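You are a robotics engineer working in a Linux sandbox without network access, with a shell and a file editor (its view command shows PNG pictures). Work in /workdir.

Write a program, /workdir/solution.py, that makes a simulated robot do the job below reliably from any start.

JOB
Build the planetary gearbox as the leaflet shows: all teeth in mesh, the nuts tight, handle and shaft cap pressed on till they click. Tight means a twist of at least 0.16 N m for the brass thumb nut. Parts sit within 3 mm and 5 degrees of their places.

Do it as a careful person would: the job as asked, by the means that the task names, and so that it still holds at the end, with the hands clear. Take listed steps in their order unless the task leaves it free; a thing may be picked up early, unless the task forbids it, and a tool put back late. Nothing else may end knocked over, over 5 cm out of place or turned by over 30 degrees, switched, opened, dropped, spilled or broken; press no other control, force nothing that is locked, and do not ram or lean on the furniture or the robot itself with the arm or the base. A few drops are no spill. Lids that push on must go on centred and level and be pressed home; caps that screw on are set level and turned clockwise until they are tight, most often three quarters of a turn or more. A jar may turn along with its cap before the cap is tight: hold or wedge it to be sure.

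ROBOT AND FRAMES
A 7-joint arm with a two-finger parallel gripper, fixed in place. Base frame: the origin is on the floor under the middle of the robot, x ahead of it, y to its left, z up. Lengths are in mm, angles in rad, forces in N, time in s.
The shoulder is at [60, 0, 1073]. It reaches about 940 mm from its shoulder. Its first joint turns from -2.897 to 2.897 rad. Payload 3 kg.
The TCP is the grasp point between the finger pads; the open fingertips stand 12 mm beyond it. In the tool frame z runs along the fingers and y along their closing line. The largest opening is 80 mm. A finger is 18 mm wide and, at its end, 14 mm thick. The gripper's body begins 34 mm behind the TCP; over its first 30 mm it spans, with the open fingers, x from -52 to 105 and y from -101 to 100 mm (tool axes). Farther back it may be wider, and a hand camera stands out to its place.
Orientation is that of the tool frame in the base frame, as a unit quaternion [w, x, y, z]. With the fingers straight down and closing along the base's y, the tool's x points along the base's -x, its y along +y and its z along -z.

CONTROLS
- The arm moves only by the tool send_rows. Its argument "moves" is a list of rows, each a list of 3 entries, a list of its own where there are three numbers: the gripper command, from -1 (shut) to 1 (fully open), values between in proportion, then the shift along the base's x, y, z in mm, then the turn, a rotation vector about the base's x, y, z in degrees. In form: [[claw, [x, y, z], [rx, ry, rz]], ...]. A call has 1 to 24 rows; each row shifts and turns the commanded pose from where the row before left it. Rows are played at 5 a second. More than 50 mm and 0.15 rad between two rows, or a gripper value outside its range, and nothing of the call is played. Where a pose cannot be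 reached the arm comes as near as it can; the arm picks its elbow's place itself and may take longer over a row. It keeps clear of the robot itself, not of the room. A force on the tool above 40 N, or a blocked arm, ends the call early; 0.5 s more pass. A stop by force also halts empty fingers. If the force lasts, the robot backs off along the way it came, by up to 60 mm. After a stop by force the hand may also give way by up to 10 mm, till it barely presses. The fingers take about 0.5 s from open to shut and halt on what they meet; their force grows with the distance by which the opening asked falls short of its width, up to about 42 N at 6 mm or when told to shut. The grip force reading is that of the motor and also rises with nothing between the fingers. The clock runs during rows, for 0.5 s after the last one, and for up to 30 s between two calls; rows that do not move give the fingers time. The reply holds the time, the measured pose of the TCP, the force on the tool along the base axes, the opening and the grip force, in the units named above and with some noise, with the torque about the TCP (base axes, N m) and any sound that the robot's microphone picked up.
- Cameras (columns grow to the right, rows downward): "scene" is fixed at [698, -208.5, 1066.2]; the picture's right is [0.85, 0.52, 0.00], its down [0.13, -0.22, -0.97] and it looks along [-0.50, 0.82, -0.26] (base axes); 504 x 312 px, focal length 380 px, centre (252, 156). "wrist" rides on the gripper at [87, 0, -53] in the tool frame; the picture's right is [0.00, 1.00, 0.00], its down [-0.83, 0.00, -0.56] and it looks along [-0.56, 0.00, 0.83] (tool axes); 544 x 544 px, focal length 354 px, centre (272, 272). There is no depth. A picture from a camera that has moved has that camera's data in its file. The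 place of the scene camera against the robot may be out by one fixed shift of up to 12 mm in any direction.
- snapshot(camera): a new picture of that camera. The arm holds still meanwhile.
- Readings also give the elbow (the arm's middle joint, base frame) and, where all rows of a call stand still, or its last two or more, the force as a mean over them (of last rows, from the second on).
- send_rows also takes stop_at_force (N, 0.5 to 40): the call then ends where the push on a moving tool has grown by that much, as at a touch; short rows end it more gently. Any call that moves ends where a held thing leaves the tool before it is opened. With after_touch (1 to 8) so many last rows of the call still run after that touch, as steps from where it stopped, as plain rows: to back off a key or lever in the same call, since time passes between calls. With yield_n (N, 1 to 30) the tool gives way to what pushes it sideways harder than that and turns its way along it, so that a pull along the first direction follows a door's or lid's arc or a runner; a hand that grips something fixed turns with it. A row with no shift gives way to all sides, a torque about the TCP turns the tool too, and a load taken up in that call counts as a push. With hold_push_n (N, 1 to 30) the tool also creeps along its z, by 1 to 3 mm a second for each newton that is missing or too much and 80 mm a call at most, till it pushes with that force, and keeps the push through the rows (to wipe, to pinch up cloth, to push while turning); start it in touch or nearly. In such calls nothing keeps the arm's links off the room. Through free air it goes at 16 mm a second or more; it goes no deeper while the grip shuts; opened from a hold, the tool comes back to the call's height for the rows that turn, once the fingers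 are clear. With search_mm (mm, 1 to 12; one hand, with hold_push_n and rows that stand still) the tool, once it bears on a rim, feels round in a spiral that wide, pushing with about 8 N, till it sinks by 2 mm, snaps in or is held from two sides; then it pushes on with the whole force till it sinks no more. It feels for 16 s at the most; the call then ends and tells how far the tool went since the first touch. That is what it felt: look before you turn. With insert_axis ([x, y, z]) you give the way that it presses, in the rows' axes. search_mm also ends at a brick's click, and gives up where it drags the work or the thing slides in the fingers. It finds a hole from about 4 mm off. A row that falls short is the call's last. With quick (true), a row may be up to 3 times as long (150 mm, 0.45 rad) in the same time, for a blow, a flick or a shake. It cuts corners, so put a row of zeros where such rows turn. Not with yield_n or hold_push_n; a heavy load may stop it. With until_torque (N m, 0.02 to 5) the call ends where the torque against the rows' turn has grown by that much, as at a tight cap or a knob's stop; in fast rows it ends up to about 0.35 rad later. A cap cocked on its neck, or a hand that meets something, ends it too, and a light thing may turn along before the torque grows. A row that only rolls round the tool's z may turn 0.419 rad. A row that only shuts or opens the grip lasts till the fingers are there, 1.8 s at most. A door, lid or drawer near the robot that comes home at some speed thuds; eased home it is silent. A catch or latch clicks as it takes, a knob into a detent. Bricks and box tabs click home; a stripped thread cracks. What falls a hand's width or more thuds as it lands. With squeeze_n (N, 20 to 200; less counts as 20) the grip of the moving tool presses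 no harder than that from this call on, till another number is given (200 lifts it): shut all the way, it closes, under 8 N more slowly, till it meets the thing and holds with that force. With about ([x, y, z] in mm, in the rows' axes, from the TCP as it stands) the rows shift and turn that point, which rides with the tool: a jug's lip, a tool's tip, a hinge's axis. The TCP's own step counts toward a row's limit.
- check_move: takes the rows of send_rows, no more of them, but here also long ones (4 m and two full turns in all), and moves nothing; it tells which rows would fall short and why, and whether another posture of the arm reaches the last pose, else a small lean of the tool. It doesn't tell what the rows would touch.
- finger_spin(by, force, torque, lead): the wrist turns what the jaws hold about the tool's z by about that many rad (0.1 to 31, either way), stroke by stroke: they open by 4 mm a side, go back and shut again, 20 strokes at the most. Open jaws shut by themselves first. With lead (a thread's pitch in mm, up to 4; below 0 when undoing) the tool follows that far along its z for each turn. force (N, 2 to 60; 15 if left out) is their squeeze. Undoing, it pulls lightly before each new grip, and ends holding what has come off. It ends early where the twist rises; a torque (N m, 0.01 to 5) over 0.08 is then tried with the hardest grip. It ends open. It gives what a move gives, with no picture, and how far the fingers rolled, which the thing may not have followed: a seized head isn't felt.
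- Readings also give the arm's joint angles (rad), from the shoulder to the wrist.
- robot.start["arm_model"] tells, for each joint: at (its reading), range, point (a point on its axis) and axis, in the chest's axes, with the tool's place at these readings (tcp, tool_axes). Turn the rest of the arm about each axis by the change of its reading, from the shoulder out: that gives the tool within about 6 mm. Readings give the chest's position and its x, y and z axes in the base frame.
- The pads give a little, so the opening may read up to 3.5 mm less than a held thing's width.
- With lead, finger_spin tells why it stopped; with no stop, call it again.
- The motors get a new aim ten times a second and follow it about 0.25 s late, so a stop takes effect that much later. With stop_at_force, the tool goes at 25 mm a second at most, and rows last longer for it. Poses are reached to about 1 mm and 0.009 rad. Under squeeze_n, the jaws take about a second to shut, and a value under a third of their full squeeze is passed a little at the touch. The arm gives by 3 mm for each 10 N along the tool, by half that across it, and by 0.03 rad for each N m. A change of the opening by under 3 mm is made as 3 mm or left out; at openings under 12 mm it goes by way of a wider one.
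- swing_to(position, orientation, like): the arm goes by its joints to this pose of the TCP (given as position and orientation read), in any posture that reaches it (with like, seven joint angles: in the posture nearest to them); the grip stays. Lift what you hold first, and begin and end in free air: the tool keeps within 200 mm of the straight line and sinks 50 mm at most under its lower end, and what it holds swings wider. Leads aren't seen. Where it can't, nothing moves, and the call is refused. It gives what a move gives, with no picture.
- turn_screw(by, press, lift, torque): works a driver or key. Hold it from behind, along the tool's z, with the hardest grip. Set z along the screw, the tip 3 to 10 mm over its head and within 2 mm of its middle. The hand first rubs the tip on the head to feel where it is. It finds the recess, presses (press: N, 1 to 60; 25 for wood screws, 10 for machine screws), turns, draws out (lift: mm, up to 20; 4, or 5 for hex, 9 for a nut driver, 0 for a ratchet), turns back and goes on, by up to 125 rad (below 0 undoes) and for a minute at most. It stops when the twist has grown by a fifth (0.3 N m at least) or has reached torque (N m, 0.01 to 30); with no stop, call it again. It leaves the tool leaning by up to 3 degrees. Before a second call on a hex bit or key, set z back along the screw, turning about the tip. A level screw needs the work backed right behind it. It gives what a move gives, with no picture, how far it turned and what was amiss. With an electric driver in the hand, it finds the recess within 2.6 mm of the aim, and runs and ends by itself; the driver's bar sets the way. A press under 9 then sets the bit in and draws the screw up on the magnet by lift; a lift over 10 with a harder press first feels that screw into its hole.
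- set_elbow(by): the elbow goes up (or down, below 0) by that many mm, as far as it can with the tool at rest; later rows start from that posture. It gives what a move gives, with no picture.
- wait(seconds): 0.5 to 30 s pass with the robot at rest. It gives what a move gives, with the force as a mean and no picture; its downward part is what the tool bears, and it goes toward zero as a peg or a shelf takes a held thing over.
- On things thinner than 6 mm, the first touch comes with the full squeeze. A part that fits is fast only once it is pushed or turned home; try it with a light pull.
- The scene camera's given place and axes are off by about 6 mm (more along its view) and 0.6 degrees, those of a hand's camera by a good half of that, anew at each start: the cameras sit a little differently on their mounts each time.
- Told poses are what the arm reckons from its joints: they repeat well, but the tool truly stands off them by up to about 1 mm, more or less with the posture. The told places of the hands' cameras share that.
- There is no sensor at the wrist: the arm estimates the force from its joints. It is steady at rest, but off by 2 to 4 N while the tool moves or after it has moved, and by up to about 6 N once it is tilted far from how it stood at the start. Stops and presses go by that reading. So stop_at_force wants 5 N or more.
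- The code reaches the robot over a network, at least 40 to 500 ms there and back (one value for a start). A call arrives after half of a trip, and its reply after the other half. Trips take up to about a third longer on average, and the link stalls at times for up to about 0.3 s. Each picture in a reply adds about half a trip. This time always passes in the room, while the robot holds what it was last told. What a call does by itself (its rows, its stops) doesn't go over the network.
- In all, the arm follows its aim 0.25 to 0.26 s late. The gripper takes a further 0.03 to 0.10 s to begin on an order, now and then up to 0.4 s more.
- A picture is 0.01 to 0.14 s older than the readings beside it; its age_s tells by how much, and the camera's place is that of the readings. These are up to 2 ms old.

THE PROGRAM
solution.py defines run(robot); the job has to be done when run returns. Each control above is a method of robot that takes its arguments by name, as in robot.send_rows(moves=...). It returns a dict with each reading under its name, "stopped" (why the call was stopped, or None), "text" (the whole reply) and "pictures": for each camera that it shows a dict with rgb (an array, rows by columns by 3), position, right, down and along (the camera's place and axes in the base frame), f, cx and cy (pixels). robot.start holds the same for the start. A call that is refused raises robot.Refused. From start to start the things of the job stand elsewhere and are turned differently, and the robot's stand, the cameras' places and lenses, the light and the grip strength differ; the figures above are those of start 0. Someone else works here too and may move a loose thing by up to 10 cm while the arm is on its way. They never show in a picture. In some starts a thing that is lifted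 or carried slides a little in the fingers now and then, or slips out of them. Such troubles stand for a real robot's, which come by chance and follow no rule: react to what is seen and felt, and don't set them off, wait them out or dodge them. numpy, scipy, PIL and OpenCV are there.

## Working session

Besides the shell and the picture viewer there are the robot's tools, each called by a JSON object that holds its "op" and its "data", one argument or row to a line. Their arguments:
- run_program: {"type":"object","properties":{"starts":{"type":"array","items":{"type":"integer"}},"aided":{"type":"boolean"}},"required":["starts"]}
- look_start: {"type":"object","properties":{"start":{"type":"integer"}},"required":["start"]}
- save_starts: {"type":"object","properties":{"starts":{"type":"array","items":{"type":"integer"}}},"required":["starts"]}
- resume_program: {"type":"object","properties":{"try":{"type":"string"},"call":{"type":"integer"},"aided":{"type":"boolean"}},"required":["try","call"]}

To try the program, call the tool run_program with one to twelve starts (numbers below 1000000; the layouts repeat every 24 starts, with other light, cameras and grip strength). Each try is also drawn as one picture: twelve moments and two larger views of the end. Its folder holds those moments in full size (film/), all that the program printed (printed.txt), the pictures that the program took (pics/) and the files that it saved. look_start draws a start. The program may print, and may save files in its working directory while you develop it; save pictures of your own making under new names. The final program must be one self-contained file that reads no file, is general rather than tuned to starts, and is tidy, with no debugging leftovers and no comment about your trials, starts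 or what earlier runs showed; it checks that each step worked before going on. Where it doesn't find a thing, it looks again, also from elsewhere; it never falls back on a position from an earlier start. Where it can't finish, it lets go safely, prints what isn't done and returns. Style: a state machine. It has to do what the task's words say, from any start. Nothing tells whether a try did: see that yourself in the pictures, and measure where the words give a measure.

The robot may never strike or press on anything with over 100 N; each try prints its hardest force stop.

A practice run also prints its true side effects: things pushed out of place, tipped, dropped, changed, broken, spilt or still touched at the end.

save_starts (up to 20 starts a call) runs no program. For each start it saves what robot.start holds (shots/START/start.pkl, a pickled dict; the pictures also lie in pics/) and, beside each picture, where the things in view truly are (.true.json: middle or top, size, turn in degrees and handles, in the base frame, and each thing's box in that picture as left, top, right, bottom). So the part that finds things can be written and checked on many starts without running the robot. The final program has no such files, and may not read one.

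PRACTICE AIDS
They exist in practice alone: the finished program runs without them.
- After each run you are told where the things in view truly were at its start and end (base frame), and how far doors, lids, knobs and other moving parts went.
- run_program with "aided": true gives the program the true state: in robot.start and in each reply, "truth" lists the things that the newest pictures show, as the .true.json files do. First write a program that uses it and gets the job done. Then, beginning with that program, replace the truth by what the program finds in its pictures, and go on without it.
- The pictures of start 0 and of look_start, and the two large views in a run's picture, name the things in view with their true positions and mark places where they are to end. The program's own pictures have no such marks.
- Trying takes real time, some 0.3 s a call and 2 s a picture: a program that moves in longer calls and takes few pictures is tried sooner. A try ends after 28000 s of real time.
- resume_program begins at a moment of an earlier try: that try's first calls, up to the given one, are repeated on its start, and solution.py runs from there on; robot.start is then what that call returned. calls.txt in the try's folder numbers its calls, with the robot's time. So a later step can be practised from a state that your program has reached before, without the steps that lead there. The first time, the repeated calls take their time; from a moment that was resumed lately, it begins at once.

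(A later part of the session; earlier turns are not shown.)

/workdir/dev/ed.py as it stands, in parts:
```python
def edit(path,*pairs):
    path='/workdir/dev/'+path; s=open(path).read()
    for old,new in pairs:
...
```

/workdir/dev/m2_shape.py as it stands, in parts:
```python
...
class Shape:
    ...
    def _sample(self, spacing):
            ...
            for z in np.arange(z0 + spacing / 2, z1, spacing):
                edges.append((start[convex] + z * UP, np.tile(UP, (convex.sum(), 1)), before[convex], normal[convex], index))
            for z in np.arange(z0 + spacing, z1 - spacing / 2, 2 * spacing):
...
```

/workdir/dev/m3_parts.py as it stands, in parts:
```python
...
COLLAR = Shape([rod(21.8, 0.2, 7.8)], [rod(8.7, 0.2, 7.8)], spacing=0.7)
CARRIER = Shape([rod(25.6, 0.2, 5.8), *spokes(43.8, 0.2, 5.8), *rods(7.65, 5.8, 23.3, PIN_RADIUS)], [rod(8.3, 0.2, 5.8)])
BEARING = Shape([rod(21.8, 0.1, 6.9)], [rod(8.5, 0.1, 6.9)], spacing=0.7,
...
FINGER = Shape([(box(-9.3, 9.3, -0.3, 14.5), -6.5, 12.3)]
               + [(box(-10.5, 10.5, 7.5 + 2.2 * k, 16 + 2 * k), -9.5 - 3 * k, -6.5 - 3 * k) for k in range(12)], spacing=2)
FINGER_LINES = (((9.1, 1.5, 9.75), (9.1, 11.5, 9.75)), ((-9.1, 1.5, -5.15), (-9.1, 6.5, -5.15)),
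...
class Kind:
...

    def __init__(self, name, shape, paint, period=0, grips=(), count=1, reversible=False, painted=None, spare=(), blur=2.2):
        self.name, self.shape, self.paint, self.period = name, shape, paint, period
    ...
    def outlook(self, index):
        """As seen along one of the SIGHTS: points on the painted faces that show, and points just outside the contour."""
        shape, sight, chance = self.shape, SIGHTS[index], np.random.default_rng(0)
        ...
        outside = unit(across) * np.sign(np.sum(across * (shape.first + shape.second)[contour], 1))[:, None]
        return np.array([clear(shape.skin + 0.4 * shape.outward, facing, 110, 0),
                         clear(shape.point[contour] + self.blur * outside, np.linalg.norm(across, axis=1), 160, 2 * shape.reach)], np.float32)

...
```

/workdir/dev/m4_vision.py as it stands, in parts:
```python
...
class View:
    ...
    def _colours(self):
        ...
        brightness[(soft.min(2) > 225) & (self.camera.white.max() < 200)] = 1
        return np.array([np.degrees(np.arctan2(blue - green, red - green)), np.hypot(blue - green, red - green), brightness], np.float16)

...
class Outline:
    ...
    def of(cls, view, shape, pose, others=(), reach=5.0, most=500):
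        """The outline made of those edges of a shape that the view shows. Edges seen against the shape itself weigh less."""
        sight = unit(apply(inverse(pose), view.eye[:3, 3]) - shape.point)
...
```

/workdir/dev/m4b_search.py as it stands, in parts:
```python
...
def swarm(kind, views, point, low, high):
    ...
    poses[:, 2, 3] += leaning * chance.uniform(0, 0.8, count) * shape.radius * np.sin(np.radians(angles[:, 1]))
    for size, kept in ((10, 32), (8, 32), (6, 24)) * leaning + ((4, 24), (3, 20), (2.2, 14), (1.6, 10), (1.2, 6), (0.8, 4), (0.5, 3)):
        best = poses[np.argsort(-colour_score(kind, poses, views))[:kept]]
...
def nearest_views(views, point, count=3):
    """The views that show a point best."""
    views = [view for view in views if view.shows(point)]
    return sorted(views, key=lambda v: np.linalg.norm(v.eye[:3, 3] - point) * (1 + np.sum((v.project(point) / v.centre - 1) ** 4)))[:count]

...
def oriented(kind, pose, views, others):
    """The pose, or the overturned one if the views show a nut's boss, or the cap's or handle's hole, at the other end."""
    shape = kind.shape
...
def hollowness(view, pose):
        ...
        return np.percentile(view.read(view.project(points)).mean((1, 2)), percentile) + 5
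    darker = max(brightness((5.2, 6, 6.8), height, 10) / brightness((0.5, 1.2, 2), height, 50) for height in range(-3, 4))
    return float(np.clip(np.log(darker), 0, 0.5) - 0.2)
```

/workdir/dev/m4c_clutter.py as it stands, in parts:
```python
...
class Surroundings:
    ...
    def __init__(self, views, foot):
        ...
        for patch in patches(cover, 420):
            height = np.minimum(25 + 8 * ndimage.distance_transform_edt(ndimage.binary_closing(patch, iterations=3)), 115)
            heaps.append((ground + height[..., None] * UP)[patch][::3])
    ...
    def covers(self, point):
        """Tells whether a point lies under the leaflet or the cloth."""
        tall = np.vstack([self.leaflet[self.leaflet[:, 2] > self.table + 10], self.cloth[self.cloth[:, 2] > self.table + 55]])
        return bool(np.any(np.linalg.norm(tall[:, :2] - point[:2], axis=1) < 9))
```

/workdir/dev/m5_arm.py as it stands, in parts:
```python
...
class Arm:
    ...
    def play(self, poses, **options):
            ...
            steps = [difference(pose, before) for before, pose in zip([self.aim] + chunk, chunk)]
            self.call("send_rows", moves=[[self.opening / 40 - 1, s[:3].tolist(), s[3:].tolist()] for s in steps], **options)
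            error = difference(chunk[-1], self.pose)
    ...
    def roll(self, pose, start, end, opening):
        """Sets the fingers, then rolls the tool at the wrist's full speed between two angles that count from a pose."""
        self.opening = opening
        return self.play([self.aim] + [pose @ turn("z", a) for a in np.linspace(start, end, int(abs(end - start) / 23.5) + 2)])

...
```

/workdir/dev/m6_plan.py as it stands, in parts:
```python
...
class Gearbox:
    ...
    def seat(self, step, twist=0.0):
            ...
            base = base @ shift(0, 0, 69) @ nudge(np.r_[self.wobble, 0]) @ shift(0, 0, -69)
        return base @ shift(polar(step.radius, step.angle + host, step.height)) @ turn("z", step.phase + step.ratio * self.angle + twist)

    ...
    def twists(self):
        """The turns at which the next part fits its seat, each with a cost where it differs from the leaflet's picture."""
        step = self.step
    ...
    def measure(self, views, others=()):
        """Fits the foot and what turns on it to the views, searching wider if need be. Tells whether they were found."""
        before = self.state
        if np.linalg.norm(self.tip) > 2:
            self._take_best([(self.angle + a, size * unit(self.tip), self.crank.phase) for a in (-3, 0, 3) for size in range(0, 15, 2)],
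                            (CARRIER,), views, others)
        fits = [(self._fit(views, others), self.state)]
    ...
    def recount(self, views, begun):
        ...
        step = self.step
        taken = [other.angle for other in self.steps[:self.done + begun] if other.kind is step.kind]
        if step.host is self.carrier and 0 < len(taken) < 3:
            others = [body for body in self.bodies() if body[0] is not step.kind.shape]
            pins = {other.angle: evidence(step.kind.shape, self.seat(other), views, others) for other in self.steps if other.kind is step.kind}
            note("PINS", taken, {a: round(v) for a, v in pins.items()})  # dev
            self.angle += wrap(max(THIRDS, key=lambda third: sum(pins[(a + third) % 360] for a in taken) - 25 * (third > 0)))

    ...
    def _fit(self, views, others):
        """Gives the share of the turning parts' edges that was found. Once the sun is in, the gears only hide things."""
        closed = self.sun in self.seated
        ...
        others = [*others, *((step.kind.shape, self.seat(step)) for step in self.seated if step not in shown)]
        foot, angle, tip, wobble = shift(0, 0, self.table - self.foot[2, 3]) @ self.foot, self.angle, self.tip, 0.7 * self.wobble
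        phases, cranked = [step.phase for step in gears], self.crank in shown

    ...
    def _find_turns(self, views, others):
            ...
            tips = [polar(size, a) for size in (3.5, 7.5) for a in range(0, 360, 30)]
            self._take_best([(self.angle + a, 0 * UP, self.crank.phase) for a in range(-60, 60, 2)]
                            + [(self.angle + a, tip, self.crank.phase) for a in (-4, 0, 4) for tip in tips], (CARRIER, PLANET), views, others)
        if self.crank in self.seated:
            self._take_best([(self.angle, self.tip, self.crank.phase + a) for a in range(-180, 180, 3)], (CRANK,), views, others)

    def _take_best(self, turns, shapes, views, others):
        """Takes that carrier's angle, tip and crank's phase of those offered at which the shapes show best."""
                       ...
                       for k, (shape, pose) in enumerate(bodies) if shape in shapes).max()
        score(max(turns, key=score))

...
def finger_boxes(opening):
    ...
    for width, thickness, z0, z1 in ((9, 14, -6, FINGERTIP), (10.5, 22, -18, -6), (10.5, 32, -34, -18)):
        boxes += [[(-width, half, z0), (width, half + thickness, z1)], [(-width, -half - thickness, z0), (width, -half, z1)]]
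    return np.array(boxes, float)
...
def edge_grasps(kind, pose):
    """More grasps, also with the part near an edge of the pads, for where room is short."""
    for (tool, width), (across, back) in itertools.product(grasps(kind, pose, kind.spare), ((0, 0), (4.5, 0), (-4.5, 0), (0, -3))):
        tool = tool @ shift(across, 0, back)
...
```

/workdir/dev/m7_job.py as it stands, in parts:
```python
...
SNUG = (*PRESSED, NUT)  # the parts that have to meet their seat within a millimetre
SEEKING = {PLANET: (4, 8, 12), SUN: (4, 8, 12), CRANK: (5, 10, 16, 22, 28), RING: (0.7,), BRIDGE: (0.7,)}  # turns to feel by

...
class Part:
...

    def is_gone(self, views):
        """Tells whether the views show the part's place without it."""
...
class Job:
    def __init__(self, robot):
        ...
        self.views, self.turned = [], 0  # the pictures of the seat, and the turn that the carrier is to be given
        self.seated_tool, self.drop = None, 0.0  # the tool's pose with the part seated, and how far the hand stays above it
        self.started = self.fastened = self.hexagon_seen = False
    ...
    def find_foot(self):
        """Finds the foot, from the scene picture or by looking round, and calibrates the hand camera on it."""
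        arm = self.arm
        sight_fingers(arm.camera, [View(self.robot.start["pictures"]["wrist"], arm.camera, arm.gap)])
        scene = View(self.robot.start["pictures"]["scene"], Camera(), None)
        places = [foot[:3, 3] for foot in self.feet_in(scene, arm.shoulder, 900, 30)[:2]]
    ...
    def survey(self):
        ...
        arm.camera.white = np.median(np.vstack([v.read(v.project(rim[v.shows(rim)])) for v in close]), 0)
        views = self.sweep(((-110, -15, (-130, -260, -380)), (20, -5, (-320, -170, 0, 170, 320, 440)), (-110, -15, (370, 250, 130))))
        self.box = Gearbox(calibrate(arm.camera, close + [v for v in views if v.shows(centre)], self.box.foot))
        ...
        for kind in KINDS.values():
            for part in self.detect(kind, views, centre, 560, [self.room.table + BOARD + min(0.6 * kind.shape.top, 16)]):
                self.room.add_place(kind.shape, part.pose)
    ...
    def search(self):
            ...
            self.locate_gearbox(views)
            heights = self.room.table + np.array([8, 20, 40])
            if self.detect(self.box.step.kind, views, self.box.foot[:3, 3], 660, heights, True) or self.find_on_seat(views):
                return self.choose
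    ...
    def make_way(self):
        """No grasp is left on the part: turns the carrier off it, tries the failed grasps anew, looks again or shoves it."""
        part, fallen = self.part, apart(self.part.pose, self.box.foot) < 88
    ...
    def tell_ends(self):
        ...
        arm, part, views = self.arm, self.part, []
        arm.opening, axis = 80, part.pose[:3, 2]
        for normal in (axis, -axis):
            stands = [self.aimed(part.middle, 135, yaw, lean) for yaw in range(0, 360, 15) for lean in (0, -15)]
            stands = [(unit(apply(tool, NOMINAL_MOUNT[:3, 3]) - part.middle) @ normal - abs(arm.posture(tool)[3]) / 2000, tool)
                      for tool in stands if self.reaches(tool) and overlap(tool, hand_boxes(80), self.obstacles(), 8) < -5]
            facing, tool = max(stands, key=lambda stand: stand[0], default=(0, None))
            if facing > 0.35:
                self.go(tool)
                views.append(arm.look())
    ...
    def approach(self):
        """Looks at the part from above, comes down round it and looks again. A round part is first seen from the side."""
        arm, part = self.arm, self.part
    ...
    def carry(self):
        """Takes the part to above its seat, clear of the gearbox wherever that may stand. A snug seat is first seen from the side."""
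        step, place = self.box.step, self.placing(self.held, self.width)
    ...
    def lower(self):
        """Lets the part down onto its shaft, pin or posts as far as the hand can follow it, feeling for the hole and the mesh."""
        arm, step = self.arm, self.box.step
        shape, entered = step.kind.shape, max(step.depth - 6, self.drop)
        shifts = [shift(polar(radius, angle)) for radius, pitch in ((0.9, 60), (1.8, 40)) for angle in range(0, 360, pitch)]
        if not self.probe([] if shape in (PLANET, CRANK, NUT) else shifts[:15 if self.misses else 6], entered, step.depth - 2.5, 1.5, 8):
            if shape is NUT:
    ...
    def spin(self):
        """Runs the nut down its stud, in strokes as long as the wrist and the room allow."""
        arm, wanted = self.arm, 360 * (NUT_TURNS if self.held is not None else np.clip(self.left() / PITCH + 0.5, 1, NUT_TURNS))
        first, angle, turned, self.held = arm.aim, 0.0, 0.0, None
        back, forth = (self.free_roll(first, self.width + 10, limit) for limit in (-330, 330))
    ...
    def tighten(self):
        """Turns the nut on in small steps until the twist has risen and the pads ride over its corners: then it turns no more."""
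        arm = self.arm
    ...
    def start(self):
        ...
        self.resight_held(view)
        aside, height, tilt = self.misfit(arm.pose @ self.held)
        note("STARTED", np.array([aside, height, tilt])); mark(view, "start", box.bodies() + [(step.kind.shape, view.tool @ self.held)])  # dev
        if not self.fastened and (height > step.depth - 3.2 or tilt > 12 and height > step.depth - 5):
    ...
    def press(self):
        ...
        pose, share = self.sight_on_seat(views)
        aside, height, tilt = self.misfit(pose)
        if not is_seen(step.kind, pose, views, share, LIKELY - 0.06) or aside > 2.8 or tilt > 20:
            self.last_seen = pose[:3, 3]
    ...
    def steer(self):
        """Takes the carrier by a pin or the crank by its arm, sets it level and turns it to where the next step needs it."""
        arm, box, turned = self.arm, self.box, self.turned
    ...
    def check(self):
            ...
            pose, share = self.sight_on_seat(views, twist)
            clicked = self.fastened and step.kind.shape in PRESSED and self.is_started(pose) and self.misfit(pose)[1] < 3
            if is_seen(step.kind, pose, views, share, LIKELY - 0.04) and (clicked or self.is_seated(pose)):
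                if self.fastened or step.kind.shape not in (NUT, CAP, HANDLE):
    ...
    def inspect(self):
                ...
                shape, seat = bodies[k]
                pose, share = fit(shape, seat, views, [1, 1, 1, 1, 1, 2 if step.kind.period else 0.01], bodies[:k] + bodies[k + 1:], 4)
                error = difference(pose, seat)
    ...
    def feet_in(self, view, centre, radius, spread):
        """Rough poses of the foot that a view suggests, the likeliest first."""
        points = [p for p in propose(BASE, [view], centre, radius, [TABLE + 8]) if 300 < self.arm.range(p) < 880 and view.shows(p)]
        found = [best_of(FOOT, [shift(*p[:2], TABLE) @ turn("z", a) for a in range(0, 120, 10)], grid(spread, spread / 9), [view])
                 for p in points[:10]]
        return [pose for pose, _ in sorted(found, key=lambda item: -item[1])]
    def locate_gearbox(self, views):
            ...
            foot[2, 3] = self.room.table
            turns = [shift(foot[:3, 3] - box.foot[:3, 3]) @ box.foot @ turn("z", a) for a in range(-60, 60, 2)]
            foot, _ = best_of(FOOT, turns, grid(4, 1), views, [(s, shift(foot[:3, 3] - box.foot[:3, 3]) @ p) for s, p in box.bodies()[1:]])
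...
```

```bash
cd /workdir && python dev/build.py final && cp solution.py /tmp/before.py && cat > /tmp/e2.py <<'EOF'
exec(open('/workdir/dev/ed.py').read())
import glob,os
def wrap(path,*items):
    """(text that begins the new line, indent or marker of the opening bracket to align with, optional line key)"""
    p='/workdir/dev/'+path; L=open(p).read().split('\n')
    for it in items:
        key,at,align=it
        idx=[i for i,l in enumerate(L) if key in l and len(l)>120]
        assert len(idx)==1,(key,idx)
        i=idx[0]; l=L[i]; assert l.count(at)>=1,(key,at)
        k=l.rindex(at)
        if align is None:
            stack=[]
            for j,c in enumerate(l[:k]):
                if c in '([{': stack.append(j)
                elif c in ')]}' and stack: stack.pop()
            ind=stack[-1]+1 if stack else len(l)-len(l.lstrip())
        else: ind=align
        L[i:i+1]=[l[:k].rstrip(),' '*ind+l[k:]]
    open(p,'w').write('\n'.join(L))
N=None
wrap('m2_shape.py',('edges.append((start[convex]','before[convex]',N))
wrap('m3_parts.py',('CARRIER = Shape','[rod(8.3',N),('+ [(box(-10.5','for k in range(12)',N),('def __init__(self, name','spare=()',N))
edit('m3_parts.py',('"""As seen along one of the SIGHTS: points on the painted faces that show, and points just outside the contour."""','"""As seen along one of the SIGHTS: points on the painted faces, and points just outside the contour."""'),
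('''        return np.array([clear(shape.skin + 0.4 * shape.outward, facing, 110, 0),
                         clear(shape.point[contour] + self.blur * outside, np.linalg.norm(across, axis=1), 160, 2 * shape.reach)], np.float32)''',
'''        faces = clear(shape.skin + 0.4 * shape.outward, facing, 110, 0)
        halo = clear(shape.point[contour] + self.blur * outside, np.linalg.norm(across, axis=1), 160, 2 * shape.reach)
        return np.array([faces, halo], np.float32)'''))
edit('m4_vision.py',('''        return np.array([np.degrees(np.arctan2(blue - green, red - green)), np.hypot(blue - green, red - green), brightness], np.float16)''',
'''        hue, saturation = np.degrees(np.arctan2(blue - green, red - green)), np.hypot(blue - green, red - green)
        return np.array([hue, saturation, brightness], np.float16)'''),
('The outline made of those edges of a shape that the view shows. Edges seen against the shape itself weigh less.','The outline of those edges of a shape that the view shows. Edges seen against the shape weigh less.'))
edit('m4b_search.py',('''    for size, kept in ((10, 32), (8, 32), (6, 24)) * leaning + ((4, 24), (3, 20), (2.2, 14), (1.6, 10), (1.2, 6), (0.8, 4), (0.5, 3)):''',
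'''    coarse = (10, 32), (8, 32), (6, 24)
    fine = (4, 24), (3, 20), (2.2, 14), (1.6, 10), (1.2, 6), (0.8, 4), (0.5, 3)
    for size, kept in coarse * leaning + fine:'''),
('''    views = [view for view in views if view.shows(point)]
    return sorted(views, key=lambda v: np.linalg.norm(v.eye[:3, 3] - point) * (1 + np.sum((v.project(point) / v.centre - 1) ** 4)))[:count]''',
'''    def remoteness(view):
        return np.linalg.norm(view.eye[:3, 3] - point) * (1 + np.sum((view.project(point) / view.centre - 1) ** 4))
    return sorted([view for view in views if view.shows(point)], key=remoteness)[:count]'''),
("The pose, or the overturned one if the views show a nut's boss, or the cap's or handle's hole, at the other end.","The pose, or the overturned one if the views show the boss or the hole at the other end."))
wrap('m4b_search.py',('darker = max(','for height in range(-3',N))
edit('m4c_clutter.py',('''            height = np.minimum(25 + 8 * ndimage.distance_transform_edt(ndimage.binary_closing(patch, iterations=3)), 115)''',
'''            inward = ndimage.distance_transform_edt(ndimage.binary_closing(patch, iterations=3))
            height = np.minimum(25 + 8 * inward, 115)'''))
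wrap('m4c_clutter.py',('tall = np.vstack([self.leaflet','self.cloth[self.cloth',N))
edit('m5_arm.py',('''            self.call("send_rows", moves=[[self.opening / 40 - 1, s[:3].tolist(), s[3:].tolist()] for s in steps], **options)''',
'''            moves = [[self.opening / 40 - 1, step[:3].tolist(), step[3:].tolist()] for step in steps]
            self.call("send_rows", moves=moves, **options)'''),
('''        self.opening = opening
        return self.play([self.aim] + [pose @ turn("z", a) for a in np.linspace(start, end, int(abs(end - start) / 23.5) + 2)])''',
'''        self.opening, angles = opening, np.linspace(start, end, int(abs(end - start) / 23.5) + 2)
        return self.play([self.aim] + [pose @ turn("z", angle) for angle in angles])'''))
edit('m6_plan.py',('''        return base @ shift(polar(step.radius, step.angle + host, step.height)) @ turn("z", step.phase + step.ratio * self.angle + twist)''',
'''        place = polar(step.radius, step.angle + host, step.height)
        return base @ shift(place) @ turn("z", step.phase + step.ratio * self.angle + twist)'''),
("The turns at which the next part fits its seat, each with a cost where it differs from the leaflet's picture.","The turns at which the next part fits its seat, each with a cost where it differs from the leaflet."),
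("Fits the foot and what turns on it to the views, searching wider if need be. Tells whether they were found.","Fits the foot and what turns on it to the views, searching wider if need be. Tells whether it could."),
('''            self._take_best([(self.angle + a, size * unit(self.tip), self.crank.phase) for a in (-3, 0, 3) for size in range(0, 15, 2)],
                            (CARRIER,), views, others)''','''            tips = [size * unit(self.tip) for size in range(0, 15, 2)]
            offers = [(self.angle + a, tip, self.crank.phase) for a in (-3, 0, 3) for tip in tips]
            self._take_best(offers, (CARRIER,), views, others)'''),
('''            self.angle += wrap(max(THIRDS, key=lambda third: sum(pins[(a + third) % 360] for a in taken) - 25 * (third > 0)))''',
'''            scores = {third: sum(pins[(a + third) % 360] for a in taken) - 25 * (third > 0) for third in THIRDS}
            self.angle += wrap(max(scores, key=scores.get))'''),
("Gives the share of the turning parts' edges that was found. Once the sun is in, the gears only hide things.","Gives the share of the turning parts' edges that was found. Once the sun is in, gears only hide things."),
('''        foot, angle, tip, wobble = shift(0, 0, self.table - self.foot[2, 3]) @ self.foot, self.angle, self.tip, 0.7 * self.wobble
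''','''        foot = shift(0, 0, self.table - self.foot[2, 3]) @ self.foot
        angle, tip, wobble = self.angle, self.tip, 0.7 * self.wobble
'''),
('''            self._take_best([(self.angle + a, 0 * UP, self.crank.phase) for a in range(-60, 60, 2)]
                            + [(self.angle + a, tip, self.crank.phase) for a in (-4, 0, 4) for tip in tips], (CARRIER, PLANET), views, others)''',
'''            offers = ([(self.angle + a, 0 * UP, self.crank.phase) for a in range(-60, 60, 2)]
                      + [(self.angle + a, tip, self.crank.phase) for a in (-4, 0, 4) for tip in tips])
            self._take_best(offers, (CARRIER, PLANET), views, others)'''),
('''            self._take_best([(self.angle, self.tip, self.crank.phase + a) for a in range(-180, 180, 3)], (CRANK,), views, others)''',
'''            offers = [(self.angle, self.tip, self.crank.phase + a) for a in range(-180, 180, 3)]
            self._take_best(offers, (CRANK,), views, others)'''),
('def _take_best(self, turns, shapes','def _take_best(self, offers, shapes'),('score(max(turns, key=score))','score(max(offers, key=score))'),
('''    for (tool, width), (across, back) in itertools.product(grasps(kind, pose, kind.spare), ((0, 0), (4.5, 0), (-4.5, 0), (0, -3))):''',
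'''    offsets = (0, 0), (4.5, 0), (-4.5, 0), (0, -3)
    for (tool, width), (across, back) in itertools.product(grasps(kind, pose, kind.spare), offsets):'''))
wrap('m6_plan.py',('pins = {other','for other in self.steps',N),('boxes += [[(-width','[(-width, -half',N))
edit('m7_job.py',
('''SEEKING = {PLANET: (4, 8, 12), SUN: (4, 8, 12), CRANK: (5, 10, 16, 22, 28), RING: (0.7,), BRIDGE: (0.7,)}  # turns to feel by''',
'''SEEKING = {  # the turns by which a part feels for its mesh, its hexagon or its posts
    PLANET: (4, 8, 12), SUN: (4, 8, 12), CRANK: (5, 10, 16, 22, 28), RING: (0.7,), BRIDGE: (0.7,)}'''),
("# the tool's pose with the part seated, and how far the hand stays above it","# the tool's pose with the part seated, and how far it stays above that"),
('''            for part in self.detect(kind, views, centre, 560, [self.room.table + BOARD + min(0.6 * kind.shape.top, 16)]):''',
'''            height = self.room.table + BOARD + min(0.6 * kind.shape.top, 16)
            for part in self.detect(kind, views, centre, 560, [height]):'''),
('''            heights = self.room.table + np.array([8, 20, 40])
            if self.detect(self.box.step.kind, views, self.box.foot[:3, 3], 660, heights, True) or self.find_on_seat(views):''',
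'''            kind, heights = self.box.step.kind, self.room.table + np.array([8, 20, 40])
            if self.detect(kind, views, self.box.foot[:3, 3], 660, heights, True) or self.find_on_seat(views):'''),
("No grasp is left on the part: turns the carrier off it, tries the failed grasps anew, looks again or shoves it.","No grasp is left: turns the carrier off the part, tries failed grasps anew, looks again or shoves it."),
('''            stands = [(unit(apply(tool, NOMINAL_MOUNT[:3, 3]) - part.middle) @ normal - abs(arm.posture(tool)[3]) / 2000, tool)
                      for tool in stands if self.reaches(tool) and overlap(tool, hand_boxes(80), self.obstacles(), 8) < -5]
            facing, tool = max(stands, key=lambda stand: stand[0], default=(0, None))
            if facing > 0.35:
                self.go(tool)''','''            stands = [tool for tool in stands if self.reaches(tool) and overlap(tool, hand_boxes(80), points, 8) < -5]
            facings = [unit((tool @ NOMINAL_MOUNT)[:3, 3] - part.middle) @ normal - abs(arm.posture(tool)[3]) / 2000
                       for tool in stands]
            if max(facings, default=0) > 0.35:
                self.go(stands[np.argmax(facings)])'''),
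('''        arm.opening, axis = 80, part.pose[:3, 2]
''','''        arm.opening, axis, points = 80, part.pose[:3, 2], self.obstacles()
'''),
("Looks at the part from above, comes down round it and looks again. A round part is first seen from the side.","Looks at the part from above, comes down round it and looks again, from another side if it is round."),
("Takes the part to above its seat, clear of the gearbox wherever that may stand. A snug seat is first seen from the side.","Takes the part to well above its seat. A snug seat is first seen from another side."),
("Lets the part down onto its shaft, pin or posts as far as the hand can follow it, feeling for the hole and the mesh.","Lets the part down as far as the hand can follow it, feeling for the hole and the mesh."),
('''        if not self.probe([] if shape in (PLANET, CRANK, NUT) else shifts[:15 if self.misses else 6], entered, step.depth - 2.5, 1.5, 8):''',
'''        at_entry = [] if shape in (PLANET, CRANK, NUT) else shifts[:15 if self.misses else 6]
        if not self.probe(at_entry, entered, step.depth - 2.5, 1.5, 8):'''),
('''        arm, wanted = self.arm, 360 * (NUT_TURNS if self.held is not None else np.clip(self.left() / PITCH + 0.5, 1, NUT_TURNS))
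''','''        arm = self.arm
        wanted = 360 * (NUT_TURNS if self.held is not None else np.clip(self.left() / PITCH + 0.5, 1, NUT_TURNS))
'''),
("Turns the nut on in small steps until the twist has risen and the pads ride over its corners: then it turns no more.","Turns the nut on in small steps until the twist has risen and the pads ride over its corners."),
("Takes the carrier by a pin or the crank by its arm, sets it level and turns it to where the next step needs it.","Takes the carrier by a pin or the crank by its arm, levels it and turns it as the next step needs it."),
('''            clicked = self.fastened and step.kind.shape in PRESSED and self.is_started(pose) and self.misfit(pose)[1] < 3
''','''            nearly = self.is_started(pose) and self.misfit(pose)[1] < 3
            clicked = self.fastened and step.kind.shape in PRESSED and nearly
'''),
('''                pose, share = fit(shape, seat, views, [1, 1, 1, 1, 1, 2 if step.kind.period else 0.01], bodies[:k] + bodies[k + 1:], 4)''',
'''                sigma = [1, 1, 1, 1, 1, 2 if step.kind.period else 0.01]
                pose, share = fit(shape, seat, views, sigma, bodies[:k] + bodies[k + 1:], 4)'''),
('''        points = [p for p in propose(BASE, [view], centre, radius, [TABLE + 8]) if 300 < self.arm.range(p) < 880 and view.shows(p)]
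        found = [best_of(FOOT, [shift(*p[:2], TABLE) @ turn("z", a) for a in range(0, 120, 10)], grid(spread, spread / 9), [view])
                 for p in points[:10]]''','''        points = [point for point in propose(BASE, [view], centre, radius, [TABLE + 8])
                  if 300 < self.arm.range(point) < 880 and view.shows(point)]
        turns, shifts = [turn("z", angle) for angle in range(0, 120, 10)], grid(spread, spread / 9)
        found = [best_of(FOOT, [shift(*point[:2], TABLE) @ t for t in turns], shifts, [view]) for point in points[:10]]'''),
('''            turns = [shift(foot[:3, 3] - box.foot[:3, 3]) @ box.foot @ turn("z", a) for a in range(-60, 60, 2)]
            foot, _ = best_of(FOOT, turns, grid(4, 1), views, [(s, shift(foot[:3, 3] - box.foot[:3, 3]) @ p) for s, p in box.bodies()[1:]])''',
'''            push = shift(foot[:3, 3] - box.foot[:3, 3])
            turns = [push @ box.foot @ turn("z", a) for a in range(-60, 60, 2)]
            riders = [(shape, push @ pose) for shape, pose in box.bodies()[1:]]
            foot, _ = best_of(FOOT, turns, grid(4, 1), views, riders)'''),
('''        return [self.detect(kind, views, centre, radius, self.room.table + np.arange(8, 90, 12), True) for kind in kinds][0]''',
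'''        heights = self.room.table + np.arange(8, 90, 12)
        return [self.detect(kind, views, centre, radius, heights, True) for kind in kinds][0]'''),
('''            if (len(near) < 2 or self.room.covers(point) or self.arm.range(point) > 930 or not tumbled and apart(point, self.box.foot) < 95
''','''            if (len(near) < 2 or self.room.covers(point) or self.arm.range(point) > 930
                    or not tumbled and apart(point, self.box.foot) < 95
'''),
('''        found, tried = [], 0
''','''        found, tried, beyond_doubt = [], 0, 0.72 if kind.shape is HANDLE else 0.6
'''),
('share > (0.72 if kind.shape is HANDLE else 0.6) for','share > beyond_doubt for'),
('''        tilt = 0.3 if flat else 4
        pose, share = fit(kind.shape, pose, [view], [2, 2, 1.5, tilt, tilt, 4 if kind.period or not flat else 0.01], others, 4)''',
'''        tilt, spin = 0.3 if flat else 4, 4 if kind.period or not flat else 0.01
        pose, share = fit(kind.shape, pose, [view], [2, 2, 1.5, tilt, tilt, spin], others, 4)'''),
("Measures how the part sits in the fingers: as it was gripped, or else swivelled and slid along or across them.","Measures how the part sits in the fingers: as it was gripped, or else swivelled and slid."),
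('''        pose, share = fit(kind.shape, view.tool @ self.taken, [view], [across, 0.5, 1, 0.7, 1.5, spin], others, 5, view.tool)''',
'''        sigma = [across, 0.5, 1, 0.7, 1.5, spin]
        pose, share = fit(kind.shape, view.tool @ self.taken, [view], sigma, others, 5, view.tool)'''),
('''        for reach, sigma, margin in ((0.7, 0.6, 0.05), (8.4, 3, 0.09)):''','''        for reach, across, margin in ((0.7, 0.6, 0.05), (8.4, 3, 0.09)):'''),
('[sigma, 0.5, 3, 1.5, 6, spin]','[across, 0.5, 3, 1.5, 6, spin]'),
("Measures the gearbox and the next part, somewhere on the way down to its seat. Gives its pose and the fit's share.","Measures the gearbox and the next part, somewhere on its way down. Gives its pose and the fit's share."),
('''        aside, height, tilt = self.misfit(pose)
        return self.box.step.kind.shape in SNUG and aside < 2.5 and -3.5 < height < self.box.step.depth - 1 and tilt < 15''',
'''        step, (aside, height, tilt) = self.box.step, self.misfit(pose)
        return step.kind.shape in SNUG and aside < 2.5 and -3.5 < height < step.depth - 1 and tilt < 15'''),
("The cheapest grasp on a part, as cost, pose of the tool, width and clearance. A tight one is the last resort.","The cheapest grasp on a part, as cost, tool's pose, width and clearance. A tight one is the last resort."),
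('''                   if self.reaches(tool) and self.reaches(shift(0, 0, 60) @ tool) and underside(tool, BODY_BOXES) > self.room.table + 1
                   and all(np.linalg.norm(difference(tool, failed) / [9, 9, 9, 25, 25, 25]) > 1 for failed in part.failed)]''',
'''                   if self.reaches(tool) and self.reaches(shift(0, 0, 60) @ tool)
                   and underside(tool, BODY_BOXES) > self.room.table + 1 and not part.has_failed(tool)]'''),
('''    def is_gone(self, views):''','''    def has_failed(self, tool):
        """Tells whether a grasp is much like one that has failed."""
        return any(np.linalg.norm(difference(tool, failed) / [9, 9, 9, 25, 25, 25]) <= 1 for failed in self.failed)

    def is_gone(self, views):'''),
('''            if overlap(tool, boxes, points, margins[-1]) < 0 and overlap(tool, BODY_BOXES, np.vstack([own, points + 3 * UP]), 1) < 0:''',
'''            if (overlap(tool, boxes, points, margins[-1]) < 0
                    and overlap(tool, BODY_BOXES, np.vstack([own, points + 3 * UP]), 1) < 0):'''),
('''            if tool[2, 2] < (-0.997 if step.kind.shape is NUT else -0.84) and self.reaches(tool, 0) and self.reaches(shift(0, 0, 70) @ tool, 0):''',
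'''            steep = tool[2, 2] < (-0.997 if step.kind.shape is NUT else -0.84)
            if steep and self.reaches(tool, 0) and self.reaches(shift(0, 0, 70) @ tool, 0):'''),
('''        points = np.vstack([cloud([body for body in box.bodies() if body[0] not in (CARRIER, BEARING)]), self.room.leaflet])
        options = []
''','''        fixed = [body for body in box.bodies() if body[0] not in (CARRIER, BEARING)]
        points, options = np.vstack([cloud(fixed), self.room.leaflet]), []
'''),
("How far to turn the carrier: so that the next bearing can be pressed on, and at last as the leaflet shows it.","How far to turn the carrier: so that the next bearing can be pressed on, at last as in the leaflet."),
("The best pose of the tool on the carrier or the crank to turn it from, with a free pin or the arm between the fingers.","The best pose of the tool on the carrier or the crank, with a free pin or the arm between the fingers."),
('''                options.append((max(map(self.strain, tools)) + 4 * (yaw % 180 > 0) + 0.2 * abs(lean) + busy, hold, tools))''',
'''                cost = max(map(self.strain, tools)) + 4 * (yaw % 180 > 0) + 0.2 * abs(lean) + busy
                options.append((cost, hold, tools))'''),
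('''            gain = min(gaps[-1].min(), 20) - 0.05 * length - 0.2 * max(0, self.arm.range(part.middle + length * ahead) - 680)''',
'''            too_far = max(0, self.arm.range(part.middle + length * ahead) - 680)
            gain = min(gaps[-1].min(), 20) - 0.05 * length - 0.2 * too_far'''),
('''                first = hand([*tip[:2], bottom + height * np.ptp(own[:, 2]) + abs(lean) / 6], heading + side, lean) @ shift(0, 0, -FINGERTIP)''',
'''                tip[2] = bottom + height * np.ptp(own[:, 2]) + abs(lean) / 6
                first = hand(tip, heading + side, lean) @ shift(0, 0, -FINGERTIP)'''),
('''        for _, tools in sorted(options, key=lambda option: option[0]):
            if overlap(tools[0], hand_boxes(0), own, 1) < 0 and all(overlap(tool, hand_boxes(0), points, 1) < 0 for tool in tools):''',
'''        boxes = hand_boxes(0)
        for _, tools in sorted(options, key=lambda option: option[0]):
            if overlap(tools[0], boxes, own, 1) < 0 and all(overlap(tool, boxes, points, 1) < 0 for tool in tools):'''),
('''        return float(next((a for a, b in zip(angles, angles[1:]) if overlap(tool @ turn("z", b), boxes, points, 3) > -1), angles[-1]))''',
'''        for angle, further in zip(angles, angles[1:]):
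            if overlap(tool @ turn("z", further), boxes, points, 3) > -1:
                return float(angle)
        return float(angles[-1])'''),
('''        return arm.within_reach(hand(arm.around(max(arm.range(point) - back, 380), bearing, TABLE + height), bearing + roll, lean))''',
'''        position = arm.around(max(arm.range(point) - back, 380), bearing, TABLE + height)
        return arm.within_reach(hand(position, bearing + roll, lean))'''),
("Travels to a pose, as low as the hand and what it holds stay well clear of everything. Tells whether it got there.","Travels to a pose, with the hand and its load well clear of everything. Tells whether it got there."),
('''        floor = self.room.table + BOARD + 8 + max([24] + [step.kind.shape.top for step in self.box.steps[self.box.done:]])''',
'''        tallest = max([24] + [step.kind.shape.top for step in self.box.steps[self.box.done:]])
        floor = self.room.table + BOARD + 8 + tallest'''),
("Descends to a height as aimed, and then under each of the moves, until the tool is low enough. Tells whether it is.","Descends as aimed, then under each of the moves, until the tool is low enough. Tells whether it is."),
)
wrap('m7_job.py',('views = self.sweep(((-110','(-110, -15, (370',N),('shifts = [shift(polar(radius, angle))','for angle in range(0, 360, pitch)',N),('corners = [arm.within_reach','for tool, height',N))
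EOF
python /tmp/e2.py && python dev/build.py final && awk 'length>120 {print FNR": "$0}' solution.py; diff /tmp/before.py solution.py | grep -c '^[<>]'
```

```text
2507 lines
2559 lines
242
```

```bash
cd /workdir && cat > dev/lint.py <<'EOF'
import ast,builtins,symtable,re,collections
src=open('/workdir/solution.py').read(); tree=ast.parse(src)
top=symtable.symtable(src,'s','exec')
glob={s.get_name() for s in top.get_symbols() if s.is_assigned() or s.is_imported() or s.is_namespace()}
used=set()
def walk(t):
    for s in t.get_symbols():
        if s.is_referenced() and (s.is_global() or t is top):
            used.add(s.get_name())
            if s.get_name() not in glob and not hasattr(builtins,s.get_name()): print('UNDEFINED',s.get_name(),t.get_name(),t.get_lineno())
    for c in t.get_children(): walk(c)
walk(top)
print('unused globals',glob-used-{'run'})
attrs=collections.Counter(n.attr for n in ast.walk(tree) if isinstance(n,ast.Attribute) and isinstance(n.ctx,ast.Load))
stores={n.attr for n in ast.walk(tree) if isinstance(n,ast.Attribute) and isinstance(n.ctx,ast.Store)}
meths={f.name for c in ast.walk(tree) if isinstance(c,ast.ClassDef) for f in c.body if isinstance(f,ast.FunctionDef)}
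print('unused methods',[m for m in meths if not attrs[m] and not m.startswith('__')]); print('unused attrs',[a for a in stores if not attrs[a]])
selfs={n.attr for n in ast.walk(tree) if isinstance(n,ast.Attribute) and isinstance(n.value,ast.Name) and n.value.id in('self','arm','box','step','part','kind','room','view','shape')}
cls={t.id for c in ast.walk(tree) if isinstance(c,ast.ClassDef) for a in c.body if isinstance(a,ast.Assign) for t in a.targets}
print('unknown attrs',selfs-stores-meths-cls)
for f in ast.walk(tree):
    if isinstance(f,ast.FunctionDef):
        loads={n.id for n in ast.walk(f) if isinstance(n,ast.Name) and isinstance(n.ctx,ast.Load)}
        st={n.id for n in ast.walk(f) if isinstance(n,ast.Name) and isinstance(n.ctx,ast.Store)}|{a.arg for a in f.args.args}
        u=st-loads-{'_','self'}
        if u: print('unused local',f.name,f.lineno,u)
for i,l in enumerate(src.split('\n'),1):
    if re.search(r'\b(note|mark|keep|checkpoint|brief)\(|# dev|open\(|pickle|truth|\btrial|\brun 0|start \d|TODO',l): print('LEFTOVER',i,l)
    if len(l)>120 or l!=l.rstrip(): print('LINE',i)
EOF
python dev/lint.py; head -c 2600 solution.py; cat dev/devhead.py
```

```text
unused globals set()
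unused methods []
unused attrs []
unknown attrs set()
unused local scan 643 {'score'}
unused local start 1860 {'aside'}
LEFTOVER 1239     def reopen(self, step):
LEFTOVER 2027                 box.reopen(step)
import contextlib
import copy
import functools
import itertools

import cv2
import numpy as np
from scipy import ndimage
from scipy.spatial import cKDTree
from scipy.spatial.transform import Rotation

# ----------------------------------------------------------------------------------------------
# Geometry. Poses are 4 x 4 matrices, lengths are in mm and angles in degrees.
# ----------------------------------------------------------------------------------------------

UP = np.array([0.0, 0.0, 1.0])


def unit(v):
    v = np.asarray(v, float)
    return v / np.maximum(np.linalg.norm(v, axis=-1, keepdims=True), 1e-12)


def shift(*xyz):
    pose = np.eye(4)
    pose[:3, 3] = xyz[0] if len(xyz) == 1 else xyz
    return pose


def turn(axis, angle):
    pose = np.eye(4)
    axis = np.eye(3)["xyz".index(axis)] if isinstance(axis, str) else unit(axis)
    pose[:3, :3] = Rotation.from_rotvec(axis * angle, degrees=True).as_matrix()
    return pose


def nudge(step):
    """The pose that a shift and a rotation vector (six numbers) make."""
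    pose = shift(step[:3])
    pose[:3, :3] = Rotation.from_rotvec(step[3:6], degrees=True).as_matrix()
    return pose


def difference(pose, start):
    """The shift and the rotation vector, in the outer frame, that lead from start to pose."""
    rotation = Rotation.from_matrix(pose[:3, :3] @ start[:3, :3].T).as_rotvec(degrees=True)
    return np.r_[pose[:3, 3] - start[:3, 3], rotation]


def moved(pose, step):
    """The inverse of difference: the pose after a shift and a turn about its own origin."""
    result = nudge(np.r_[0, 0, 0, step[3:6]]) @ pose
    result[:3, 3] = pose[:3, 3] + step[:3]
    return result


def inverse(pose):
    result = np.eye(4)
    result[:3, :3] = pose[:3, :3].T
    result[:3, 3] = -pose[:3, :3].T @ pose[:3, 3]
    return result


def apply(pose, points):
    return np.asarray(points, float) @ pose[:3, :3].T + pose[:3, 3]


def polar(radius, angle, z=0.0):
    return np.array([radius * np.cos(np.radians(angle)), radius * np.sin(np.radians(angle)), z])


def bearing_of(vector):
    return float(np.degrees(np.arctan2(vector[1], vector[0])))


def yaw_of(pose):
    return bearing_of(pose[:3, 0])


def tilt_of(pose):
    return float(np.degrees(np.arccos(np.clip(pose[2, 2], -1, 1))))


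def wrap(angle, period=360.0):
    return (angle + period / 2) % period - period / 2


def apart(a, b):
    """The level distance between two poses or points."""
    a, b = (np.asarray(v)[:2, 3] if np.ndim(v) == 2 else np.asarray(v)[:2] for v in (a, b))
    return float(np.linalg.norm(a - b))


def level(pose):
   import pickle as _pickle
_LOG=[None]; VIEWS=[]
np.set_printoptions(precision=2,suppress=True,linewidth=200)
def note(*a):
    if _LOG[0] is None: _LOG[0]=open('log.txt','a')
    print(*a,file=_LOG[0],flush=True)
def brief(r):
    skip=('clock','position','orientation','force','ft_torque','finger_gap','gripper_force','joint angles','elbow','chest','joints allow')
    extra=[l for l in r['text'].split('\n') if not l.startswith(skip) and l.strip()]
    return 't%.1f p%s F%s T%s gap%.1f q7 %.2f %s'%(r['clock'],r['position'],r['force'],r['ft_torque'],r['finger_gap'],r['joint angles'][6],' | '.join(extra)[:600])
def keep(view):
    view.number=len(VIEWS); VIEWS.append(0)
    _pickle.dump(dict(rgb=view.rgb.astype(np.uint8),tool=view.tool,gap=view.gap,f=view.focal,centre=view.centre,mount=view.camera.mount),open('v%03d.pkl'%view.number,'wb'))
    note('VIEW',view.number)
    return view
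def mark(view,tag,bodies):
    _pickle.dump((view.number,view.camera.mount,[([k for k,v in globals().items() if v is s and k.isupper()][0],p) for s,p in bodies]),open('m%03d_%s.pkl'%(view.number,tag),'wb'))
CALLS=[0]
class _Counted:
    def __init__(s,robot): s._r=robot; s.start=robot.start; s.Refused=robot.Refused
    def __getattr__(s,name):
        f=getattr(s._r,name)
        def g(**k):
            r=f(**k); CALLS[0]+=1; return r
        return g
def _named():
    d={'S'+k:v for k,v in globals().items() if isinstance(v,Shape) and k.isupper()}; d.update({'K'+k:v for k,v in KINDS.items()}); return d
def checkpoint(job,state):
    ids={id(v):k for k,v in _named().items()}; ids[id(job.robot)]='robot'
    if job.room is not None and not getattr(job.room,'_saved',0):
        _pickle.dump(job.room.__dict__,open('room.pkl','wb')); job.room._saved=1
    if job.room is not None: ids[id(job.room)]='room'
    classes={id(v):'C'+k for k,v in globals().items() if isinstance(v,type)}
    class P(_pickle.Pickler):
        def persistent_id(s,o): return ids.get(id(o)) or (classes.get(id(o)) if isinstance(o,type) and o.__module__==Job.__module__ else None)
    reply=job.arm.reply; job.arm.reply={k:v for k,v in reply.items() if k not in('pictures','truth')}
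    try: P(open('c%04d_%s.pkl'%(CALLS[0],state.__name__),'wb')).dump(({k:v for k,v in job.__dict__.items() if not callable(v) or k=='robot'},state.__name__,len(VIEWS)))
    except Exception as e: note('no checkpoint',e)
    job.arm.reply=reply
def restore(robot,run,call,state=None):
    import glob
    names=_named(); names['robot']=robot
    room=Surroundings.__new__(Surroundings); room.__dict__=_pickle.load(open(f'/workdir/runs/{run}/room.pkl','rb')); room._saved=0; names['room']=room
    class U(_pickle.Unpickler):
        def persistent_load(s,k): return globals()[k[1:]] if k[0]=='C' else names[k]
    import os
    f=sorted(glob.glob(f'/workdir/runs/{run}/c{call:04d}_{state or "*"}.pkl'),key=os.path.getmtime)[0]
    d,name,views=U(open(f,'rb')).load()
    job=Job.__new__(Job)
    try: Job.__init__(job,type('R',(),{'start':dict(d['arm'].reply,arm_model={'point':[[60,0,0]]})})())
    except Exception as e: pass
    job.__dict__.update(d); CALLS[0]=call; VIEWS[:]=[0]*views
    return job,getattr(job,name,None)
def run(robot):
    Job(_Counted(robot)).run()
```

```bash
cd /workdir && sed -n 140,292p dev/m4_vision.py
```

```text
            self._find_steps(along)

    @classmethod
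    def of(cls, view, shape, pose, others=(), reach=5.0, most=500):
        """The outline of those edges of a shape that the view shows. Edges seen against the shape weigh less."""
        sight = unit(apply(inverse(pose), view.eye[:3, 3]) - shape.point)
        first, second = np.sum(shape.first * sight, 1), np.sum(shape.second * sight, 1)
        index = np.nonzero((first * second <= 0) | (shape.sharp & (first > 0.15) & (second > 0.15)))[0]
        index = index[view.inside(view.project(apply(pose, shape.point[index])))]
        index = index[::1 + len(index) // (3 * most)]
        outside = shape.point[index] + 0.45 * unit(shape.first[index] + shape.second[index])
        index = index[view.sees(apply(pose, outside), [(shape, pose), *others, *view.fingers(), *view.load])]
        index = index[::1 + len(index) // most]
        outline = cls(view, pose, shape.point[index], shape.tangent[index], reach)
        outside = shape.point[index] + 0.45 * unit(shape.first[index] + shape.second[index])
        outline.weight = np.where(shape.meets(outside, -sight[index]), 0.4, 1.0)
        return outline

    def _find_steps(self, along):
        offsets = np.arange(-self.reach - 3, self.reach + 3.01, self.STEP)
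        line = self.start[:, None] + self.normal[:, None] * offsets[:, None]
        profile = sum(self.view.read(line + along[:, None] * side, self.view.light()) for side in (-1.2, 0, 1.2)) / 3
        slope = ndimage.gaussian_filter1d(profile, 0.8 / self.STEP, axis=1, order=1, mode="nearest") / self.STEP
        middle = np.abs(offsets) < 3.1
        scale = 0.5 * (profile[:, middle].mean(1) + profile[:, middle].mean((1, 2))[:, None]) + DARK
        strength = np.linalg.norm(slope / scale[:, None], axis=2) / GAMMA
        left, here, right = strength[:, :-2], strength[:, 1:-1], strength[:, 2:]
        peak = (here > left) & (here >= right) & (np.abs(offsets[1:-1]) <= self.reach)
        exact = offsets[1:-1] + self.STEP * 0.5 * (left - right) / np.minimum(left - 2 * here + right, -1e-9)
        best = np.argsort(-here * peak, 1)[:, :5]
        self.offset = np.take_along_axis(exact * peak, best, 1)
        self.strength = np.take_along_axis(here * peak, best, 1)

    def travel(self, pose, eye=None):
        """How far each edge sample has moved along its normal at another pose."""
        eye = self.view.eye if eye is None else eye
        return np.sum((self.view.pixels(apply(inverse(eye) @ pose, self.point)) - self.start) * self.normal, 1)

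    def match(self, travel, spread):
        """Picks a step for each sample. Gives the distances to them and how far each is trusted."""
        miss = self.offset - travel[:, None]
        merit = self.strength ** 2 / (self.strength ** 2 + 0.07 ** 2) * np.exp(-0.5 * (miss / spread) ** 2)
        pick = np.argmax(merit * self.strength ** 0.5, 1)[:, None]
        return np.take_along_axis(miss, pick, 1)[:, 0], np.take_along_axis(merit, pick, 1)[:, 0]


def adjust(outlines, travels, sigma, spreads, value=None):
    """Robust least squares over a vector whose prior is zero; travels(value) moves the outlines."""
    sigma = np.asarray(sigma, float)
    value = np.zeros(len(sigma)) if value is None else value.copy()
    now = np.concatenate(travels(value))
    slopes = np.array([(np.concatenate(travels(value + 0.01 * e)) - now) / 0.01 for e in np.eye(len(sigma))]).T
    for spread in spreads:
        matches = [outline.match(travel, spread) for outline, travel in zip(outlines, travels(value))]
        miss, trust = (np.concatenate([m[i] for m in matches]) for i in range(2))
        normal = (slopes.T * trust) @ slopes + np.diag(sigma ** -2.0)
        value += np.linalg.solve(normal, slopes.T @ (trust * miss) - value / sigma ** 2)
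    return value


def fit_bodies(bodies, sigma, views, others=(), reach=5.0, most=500):
    """Fits the vector by which bodies(vector) places shapes. Gives it, and how much of each shape's edges was found."""
    value = np.zeros(len(sigma))
    for spread in (reach / 2, (reach / 2 + 0.7) / 2.5, 0.7):
        now = bodies(value)
        pairs = [(k, Outline.of(view, *now[k], [*now[:k], *now[k + 1:], *others], max(2.5, 2 * spread), most))
                 for k in range(len(now)) for view in views]

        def travels(vector):
            placed = bodies(vector)
            return [outline.travel(placed[k][1]) for k, outline in pairs]
        value = adjust([outline for _, outline in pairs], travels, sigma, spread * np.array([1.3, 1.1, 1, 0.9]), value)
    found = np.zeros((len(now), 2))
    for (k, outline), travel in zip(pairs, travels(value)):
        found[k] += outline.match(travel, 0.8)[1] @ outline.weight, outline.weight.sum()
    return value, found[:, 0] / np.maximum(found[:, 1], 25), found[:, 1]


def fit(shape, pose, views, sigma, others=(), reach=5.0, axes=np.eye(4)):
    """Refines one pose, with sigma given in the axes named. Gives it with the share of its edges that was found."""
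    def placed(step):
        return moved(pose, np.r_[axes[:3, :3] @ step[:3], axes[:3, :3] @ step[3:]])
    step, shares, _ = fit_bodies(lambda vector: [(shape, placed(vector))], sigma, views, others, reach)
    return placed(step), float(shares[0])


def evidence(shape, pose, views, others=()):
    """How much the views speak for a shape at a pose, or against it. What they do not show counts for nothing."""
    _, shares, counts = fit_bodies(lambda vector: [(shape, shift(vector) @ pose)], [0.4] * 3, views, others, 3)
    return (shares[0] - 0.38) * counts[0]


def scan(shape, poses, shifts, views, others=(), most=120):
    """Scores each of the poses under each of the shifts by the contrast along its edges."""
    scores = np.zeros((len(poses), len(shifts)))
    for score, pose in zip(scores, poses):
        count = 0
        for view in views:
            outline = Outline.of(view, shape, pose, others, 0, most)
            pixels = view.project(apply(pose, outline.point) + shifts[:, None])
            score += (view.contrast(pixels, outline.normal) * view.inside(pixels)).sum(1)
            count += len(outline.point)
        score /= max(count, 20)
    return scores


def grid(reach, step):
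    """Level shifts on a square grid, within a circle."""
    line = np.arange(-np.ceil(reach / step), np.ceil(reach / step) + 1) * step
    shifts = np.array([(x, y, 0) for x in line for y in line])
    return shifts[np.linalg.norm(shifts, axis=1) <= reach + step / 2]


def best_of(shape, poses, shifts, views, others=()):
    scores = scan(shape, poses, shifts, views, others)
    i, k = np.unravel_index(np.argmax(scores), scores.shape)
    return shift(shifts[k]) @ poses[i], float(scores[i, k])


def sight_fingers(camera, views):
    """Finds roughly where the camera sits from where the fingers show in the views."""
    best = np.zeros(3)
    for reach, step in ((13, 1.0), (1, 0.25)):
        line = np.arange(-reach, reach + 0.01, step)
        shifts = best + np.array(list(itertools.product(line, line, line)))
        scores = -0.002 * np.sum(shifts ** 2, 1)
        for view in views:
            point, tangent = (values[::2] for values in finger_edges(view.gap))
            pixels = view.pixels(apply(inverse(NOMINAL_MOUNT), point - shifts[:, None]))
            normal = Outline(view, view.tool, point, tangent, 0).normal
            scores += view.contrast(pixels, normal).sum(1) / len(views)
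        best = shifts[np.argmax(scores)]
    camera.mount = shift(best) @ NOMINAL_MOUNT


def calibrate(camera, views, foot):
    """Fits the camera's mount to the fingers and to the foot seen from several sides. Gives the foot's pose."""
    sigma = [5, 5, 1, 0.1, 0.1, 3] + [5, 5, 5, 0.5, 0.5, 0.5]
    start, value = foot, np.r_[np.zeros(6), difference(camera.mount, NOMINAL_MOUNT)]
    for spread in (4, 3, 2, 1.5, 1, 0.7, 0.7):
        bodies = [Outline.of(view, FOOT, foot, (), max(3, 2 * spread)) for view in views]
        fingers = [Outline(view, view.tool, *finger_edges(view.gap), 3) for view in views]

        def travels(v):
            mount = moved(NOMINAL_MOUNT, v[6:])
            return ([o.travel(moved(start, v[:6]), o.view.tool @ mount) for o in bodies]
                    + [o.travel(o.view.tool, o.view.tool @ mount) for o in fingers])
        value = adjust(bodies + fingers, travels, sigma, [spread] * 4, value)
        foot, camera.mount = moved(start, value[:6]), moved(NOMINAL_MOUNT, value[6:])
    return foot
```

```bash
cd /workdir && cat > /tmp/e3.py <<'EOF'
exec(open('/workdir/dev/ed.py').read())
edit('m1_geometry.py',('import contextlib\n','''"""Builds the planetary gearbox in the leaflet's order, guided by the hand camera and by touch.

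The job is the state machine at the end of this file (class Job). Its plain course is

    find_foot > survey > for each part: choose > approach > take > carry > align > ... > retreat > check > finish
        collar, carrier, ring, gears, sleeves, bridge, crank:   ... lower > release ...
        bearings, cap, handle:                                  ... start > press ...
        nuts:                                                   ... lower > spin > tighten ...
    > inspect > withdraw > report

The other states put right what a check finds amiss: a part that was moved, has slipped or fallen, or does not go on.
"""
import contextlib
'''))
edit('m7_job.py',('''        aside, height, tilt = self.misfit(arm.pose @ self.held)
        note("STARTED", np.array([aside, height, tilt]))''','''        _, height, tilt = self.misfit(arm.pose @ self.held)
        note("STARTED", np.array([_, height, tilt]))'''))
EOF
python /tmp/e3.py; python dev/build.py final; python dev/lint.py; python dev/build.py; rm -rf dev_bak030; cp -r dev dev_bak030
```

```text
2571 lines
unused globals set()
unused methods []
unused attrs []
unknown attrs set()
unused local scan 655 {'score'}
LEFTOVER 1251     def reopen(self, step):
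LEFTOVER 2039                 box.reopen(step)
2656 lines
```

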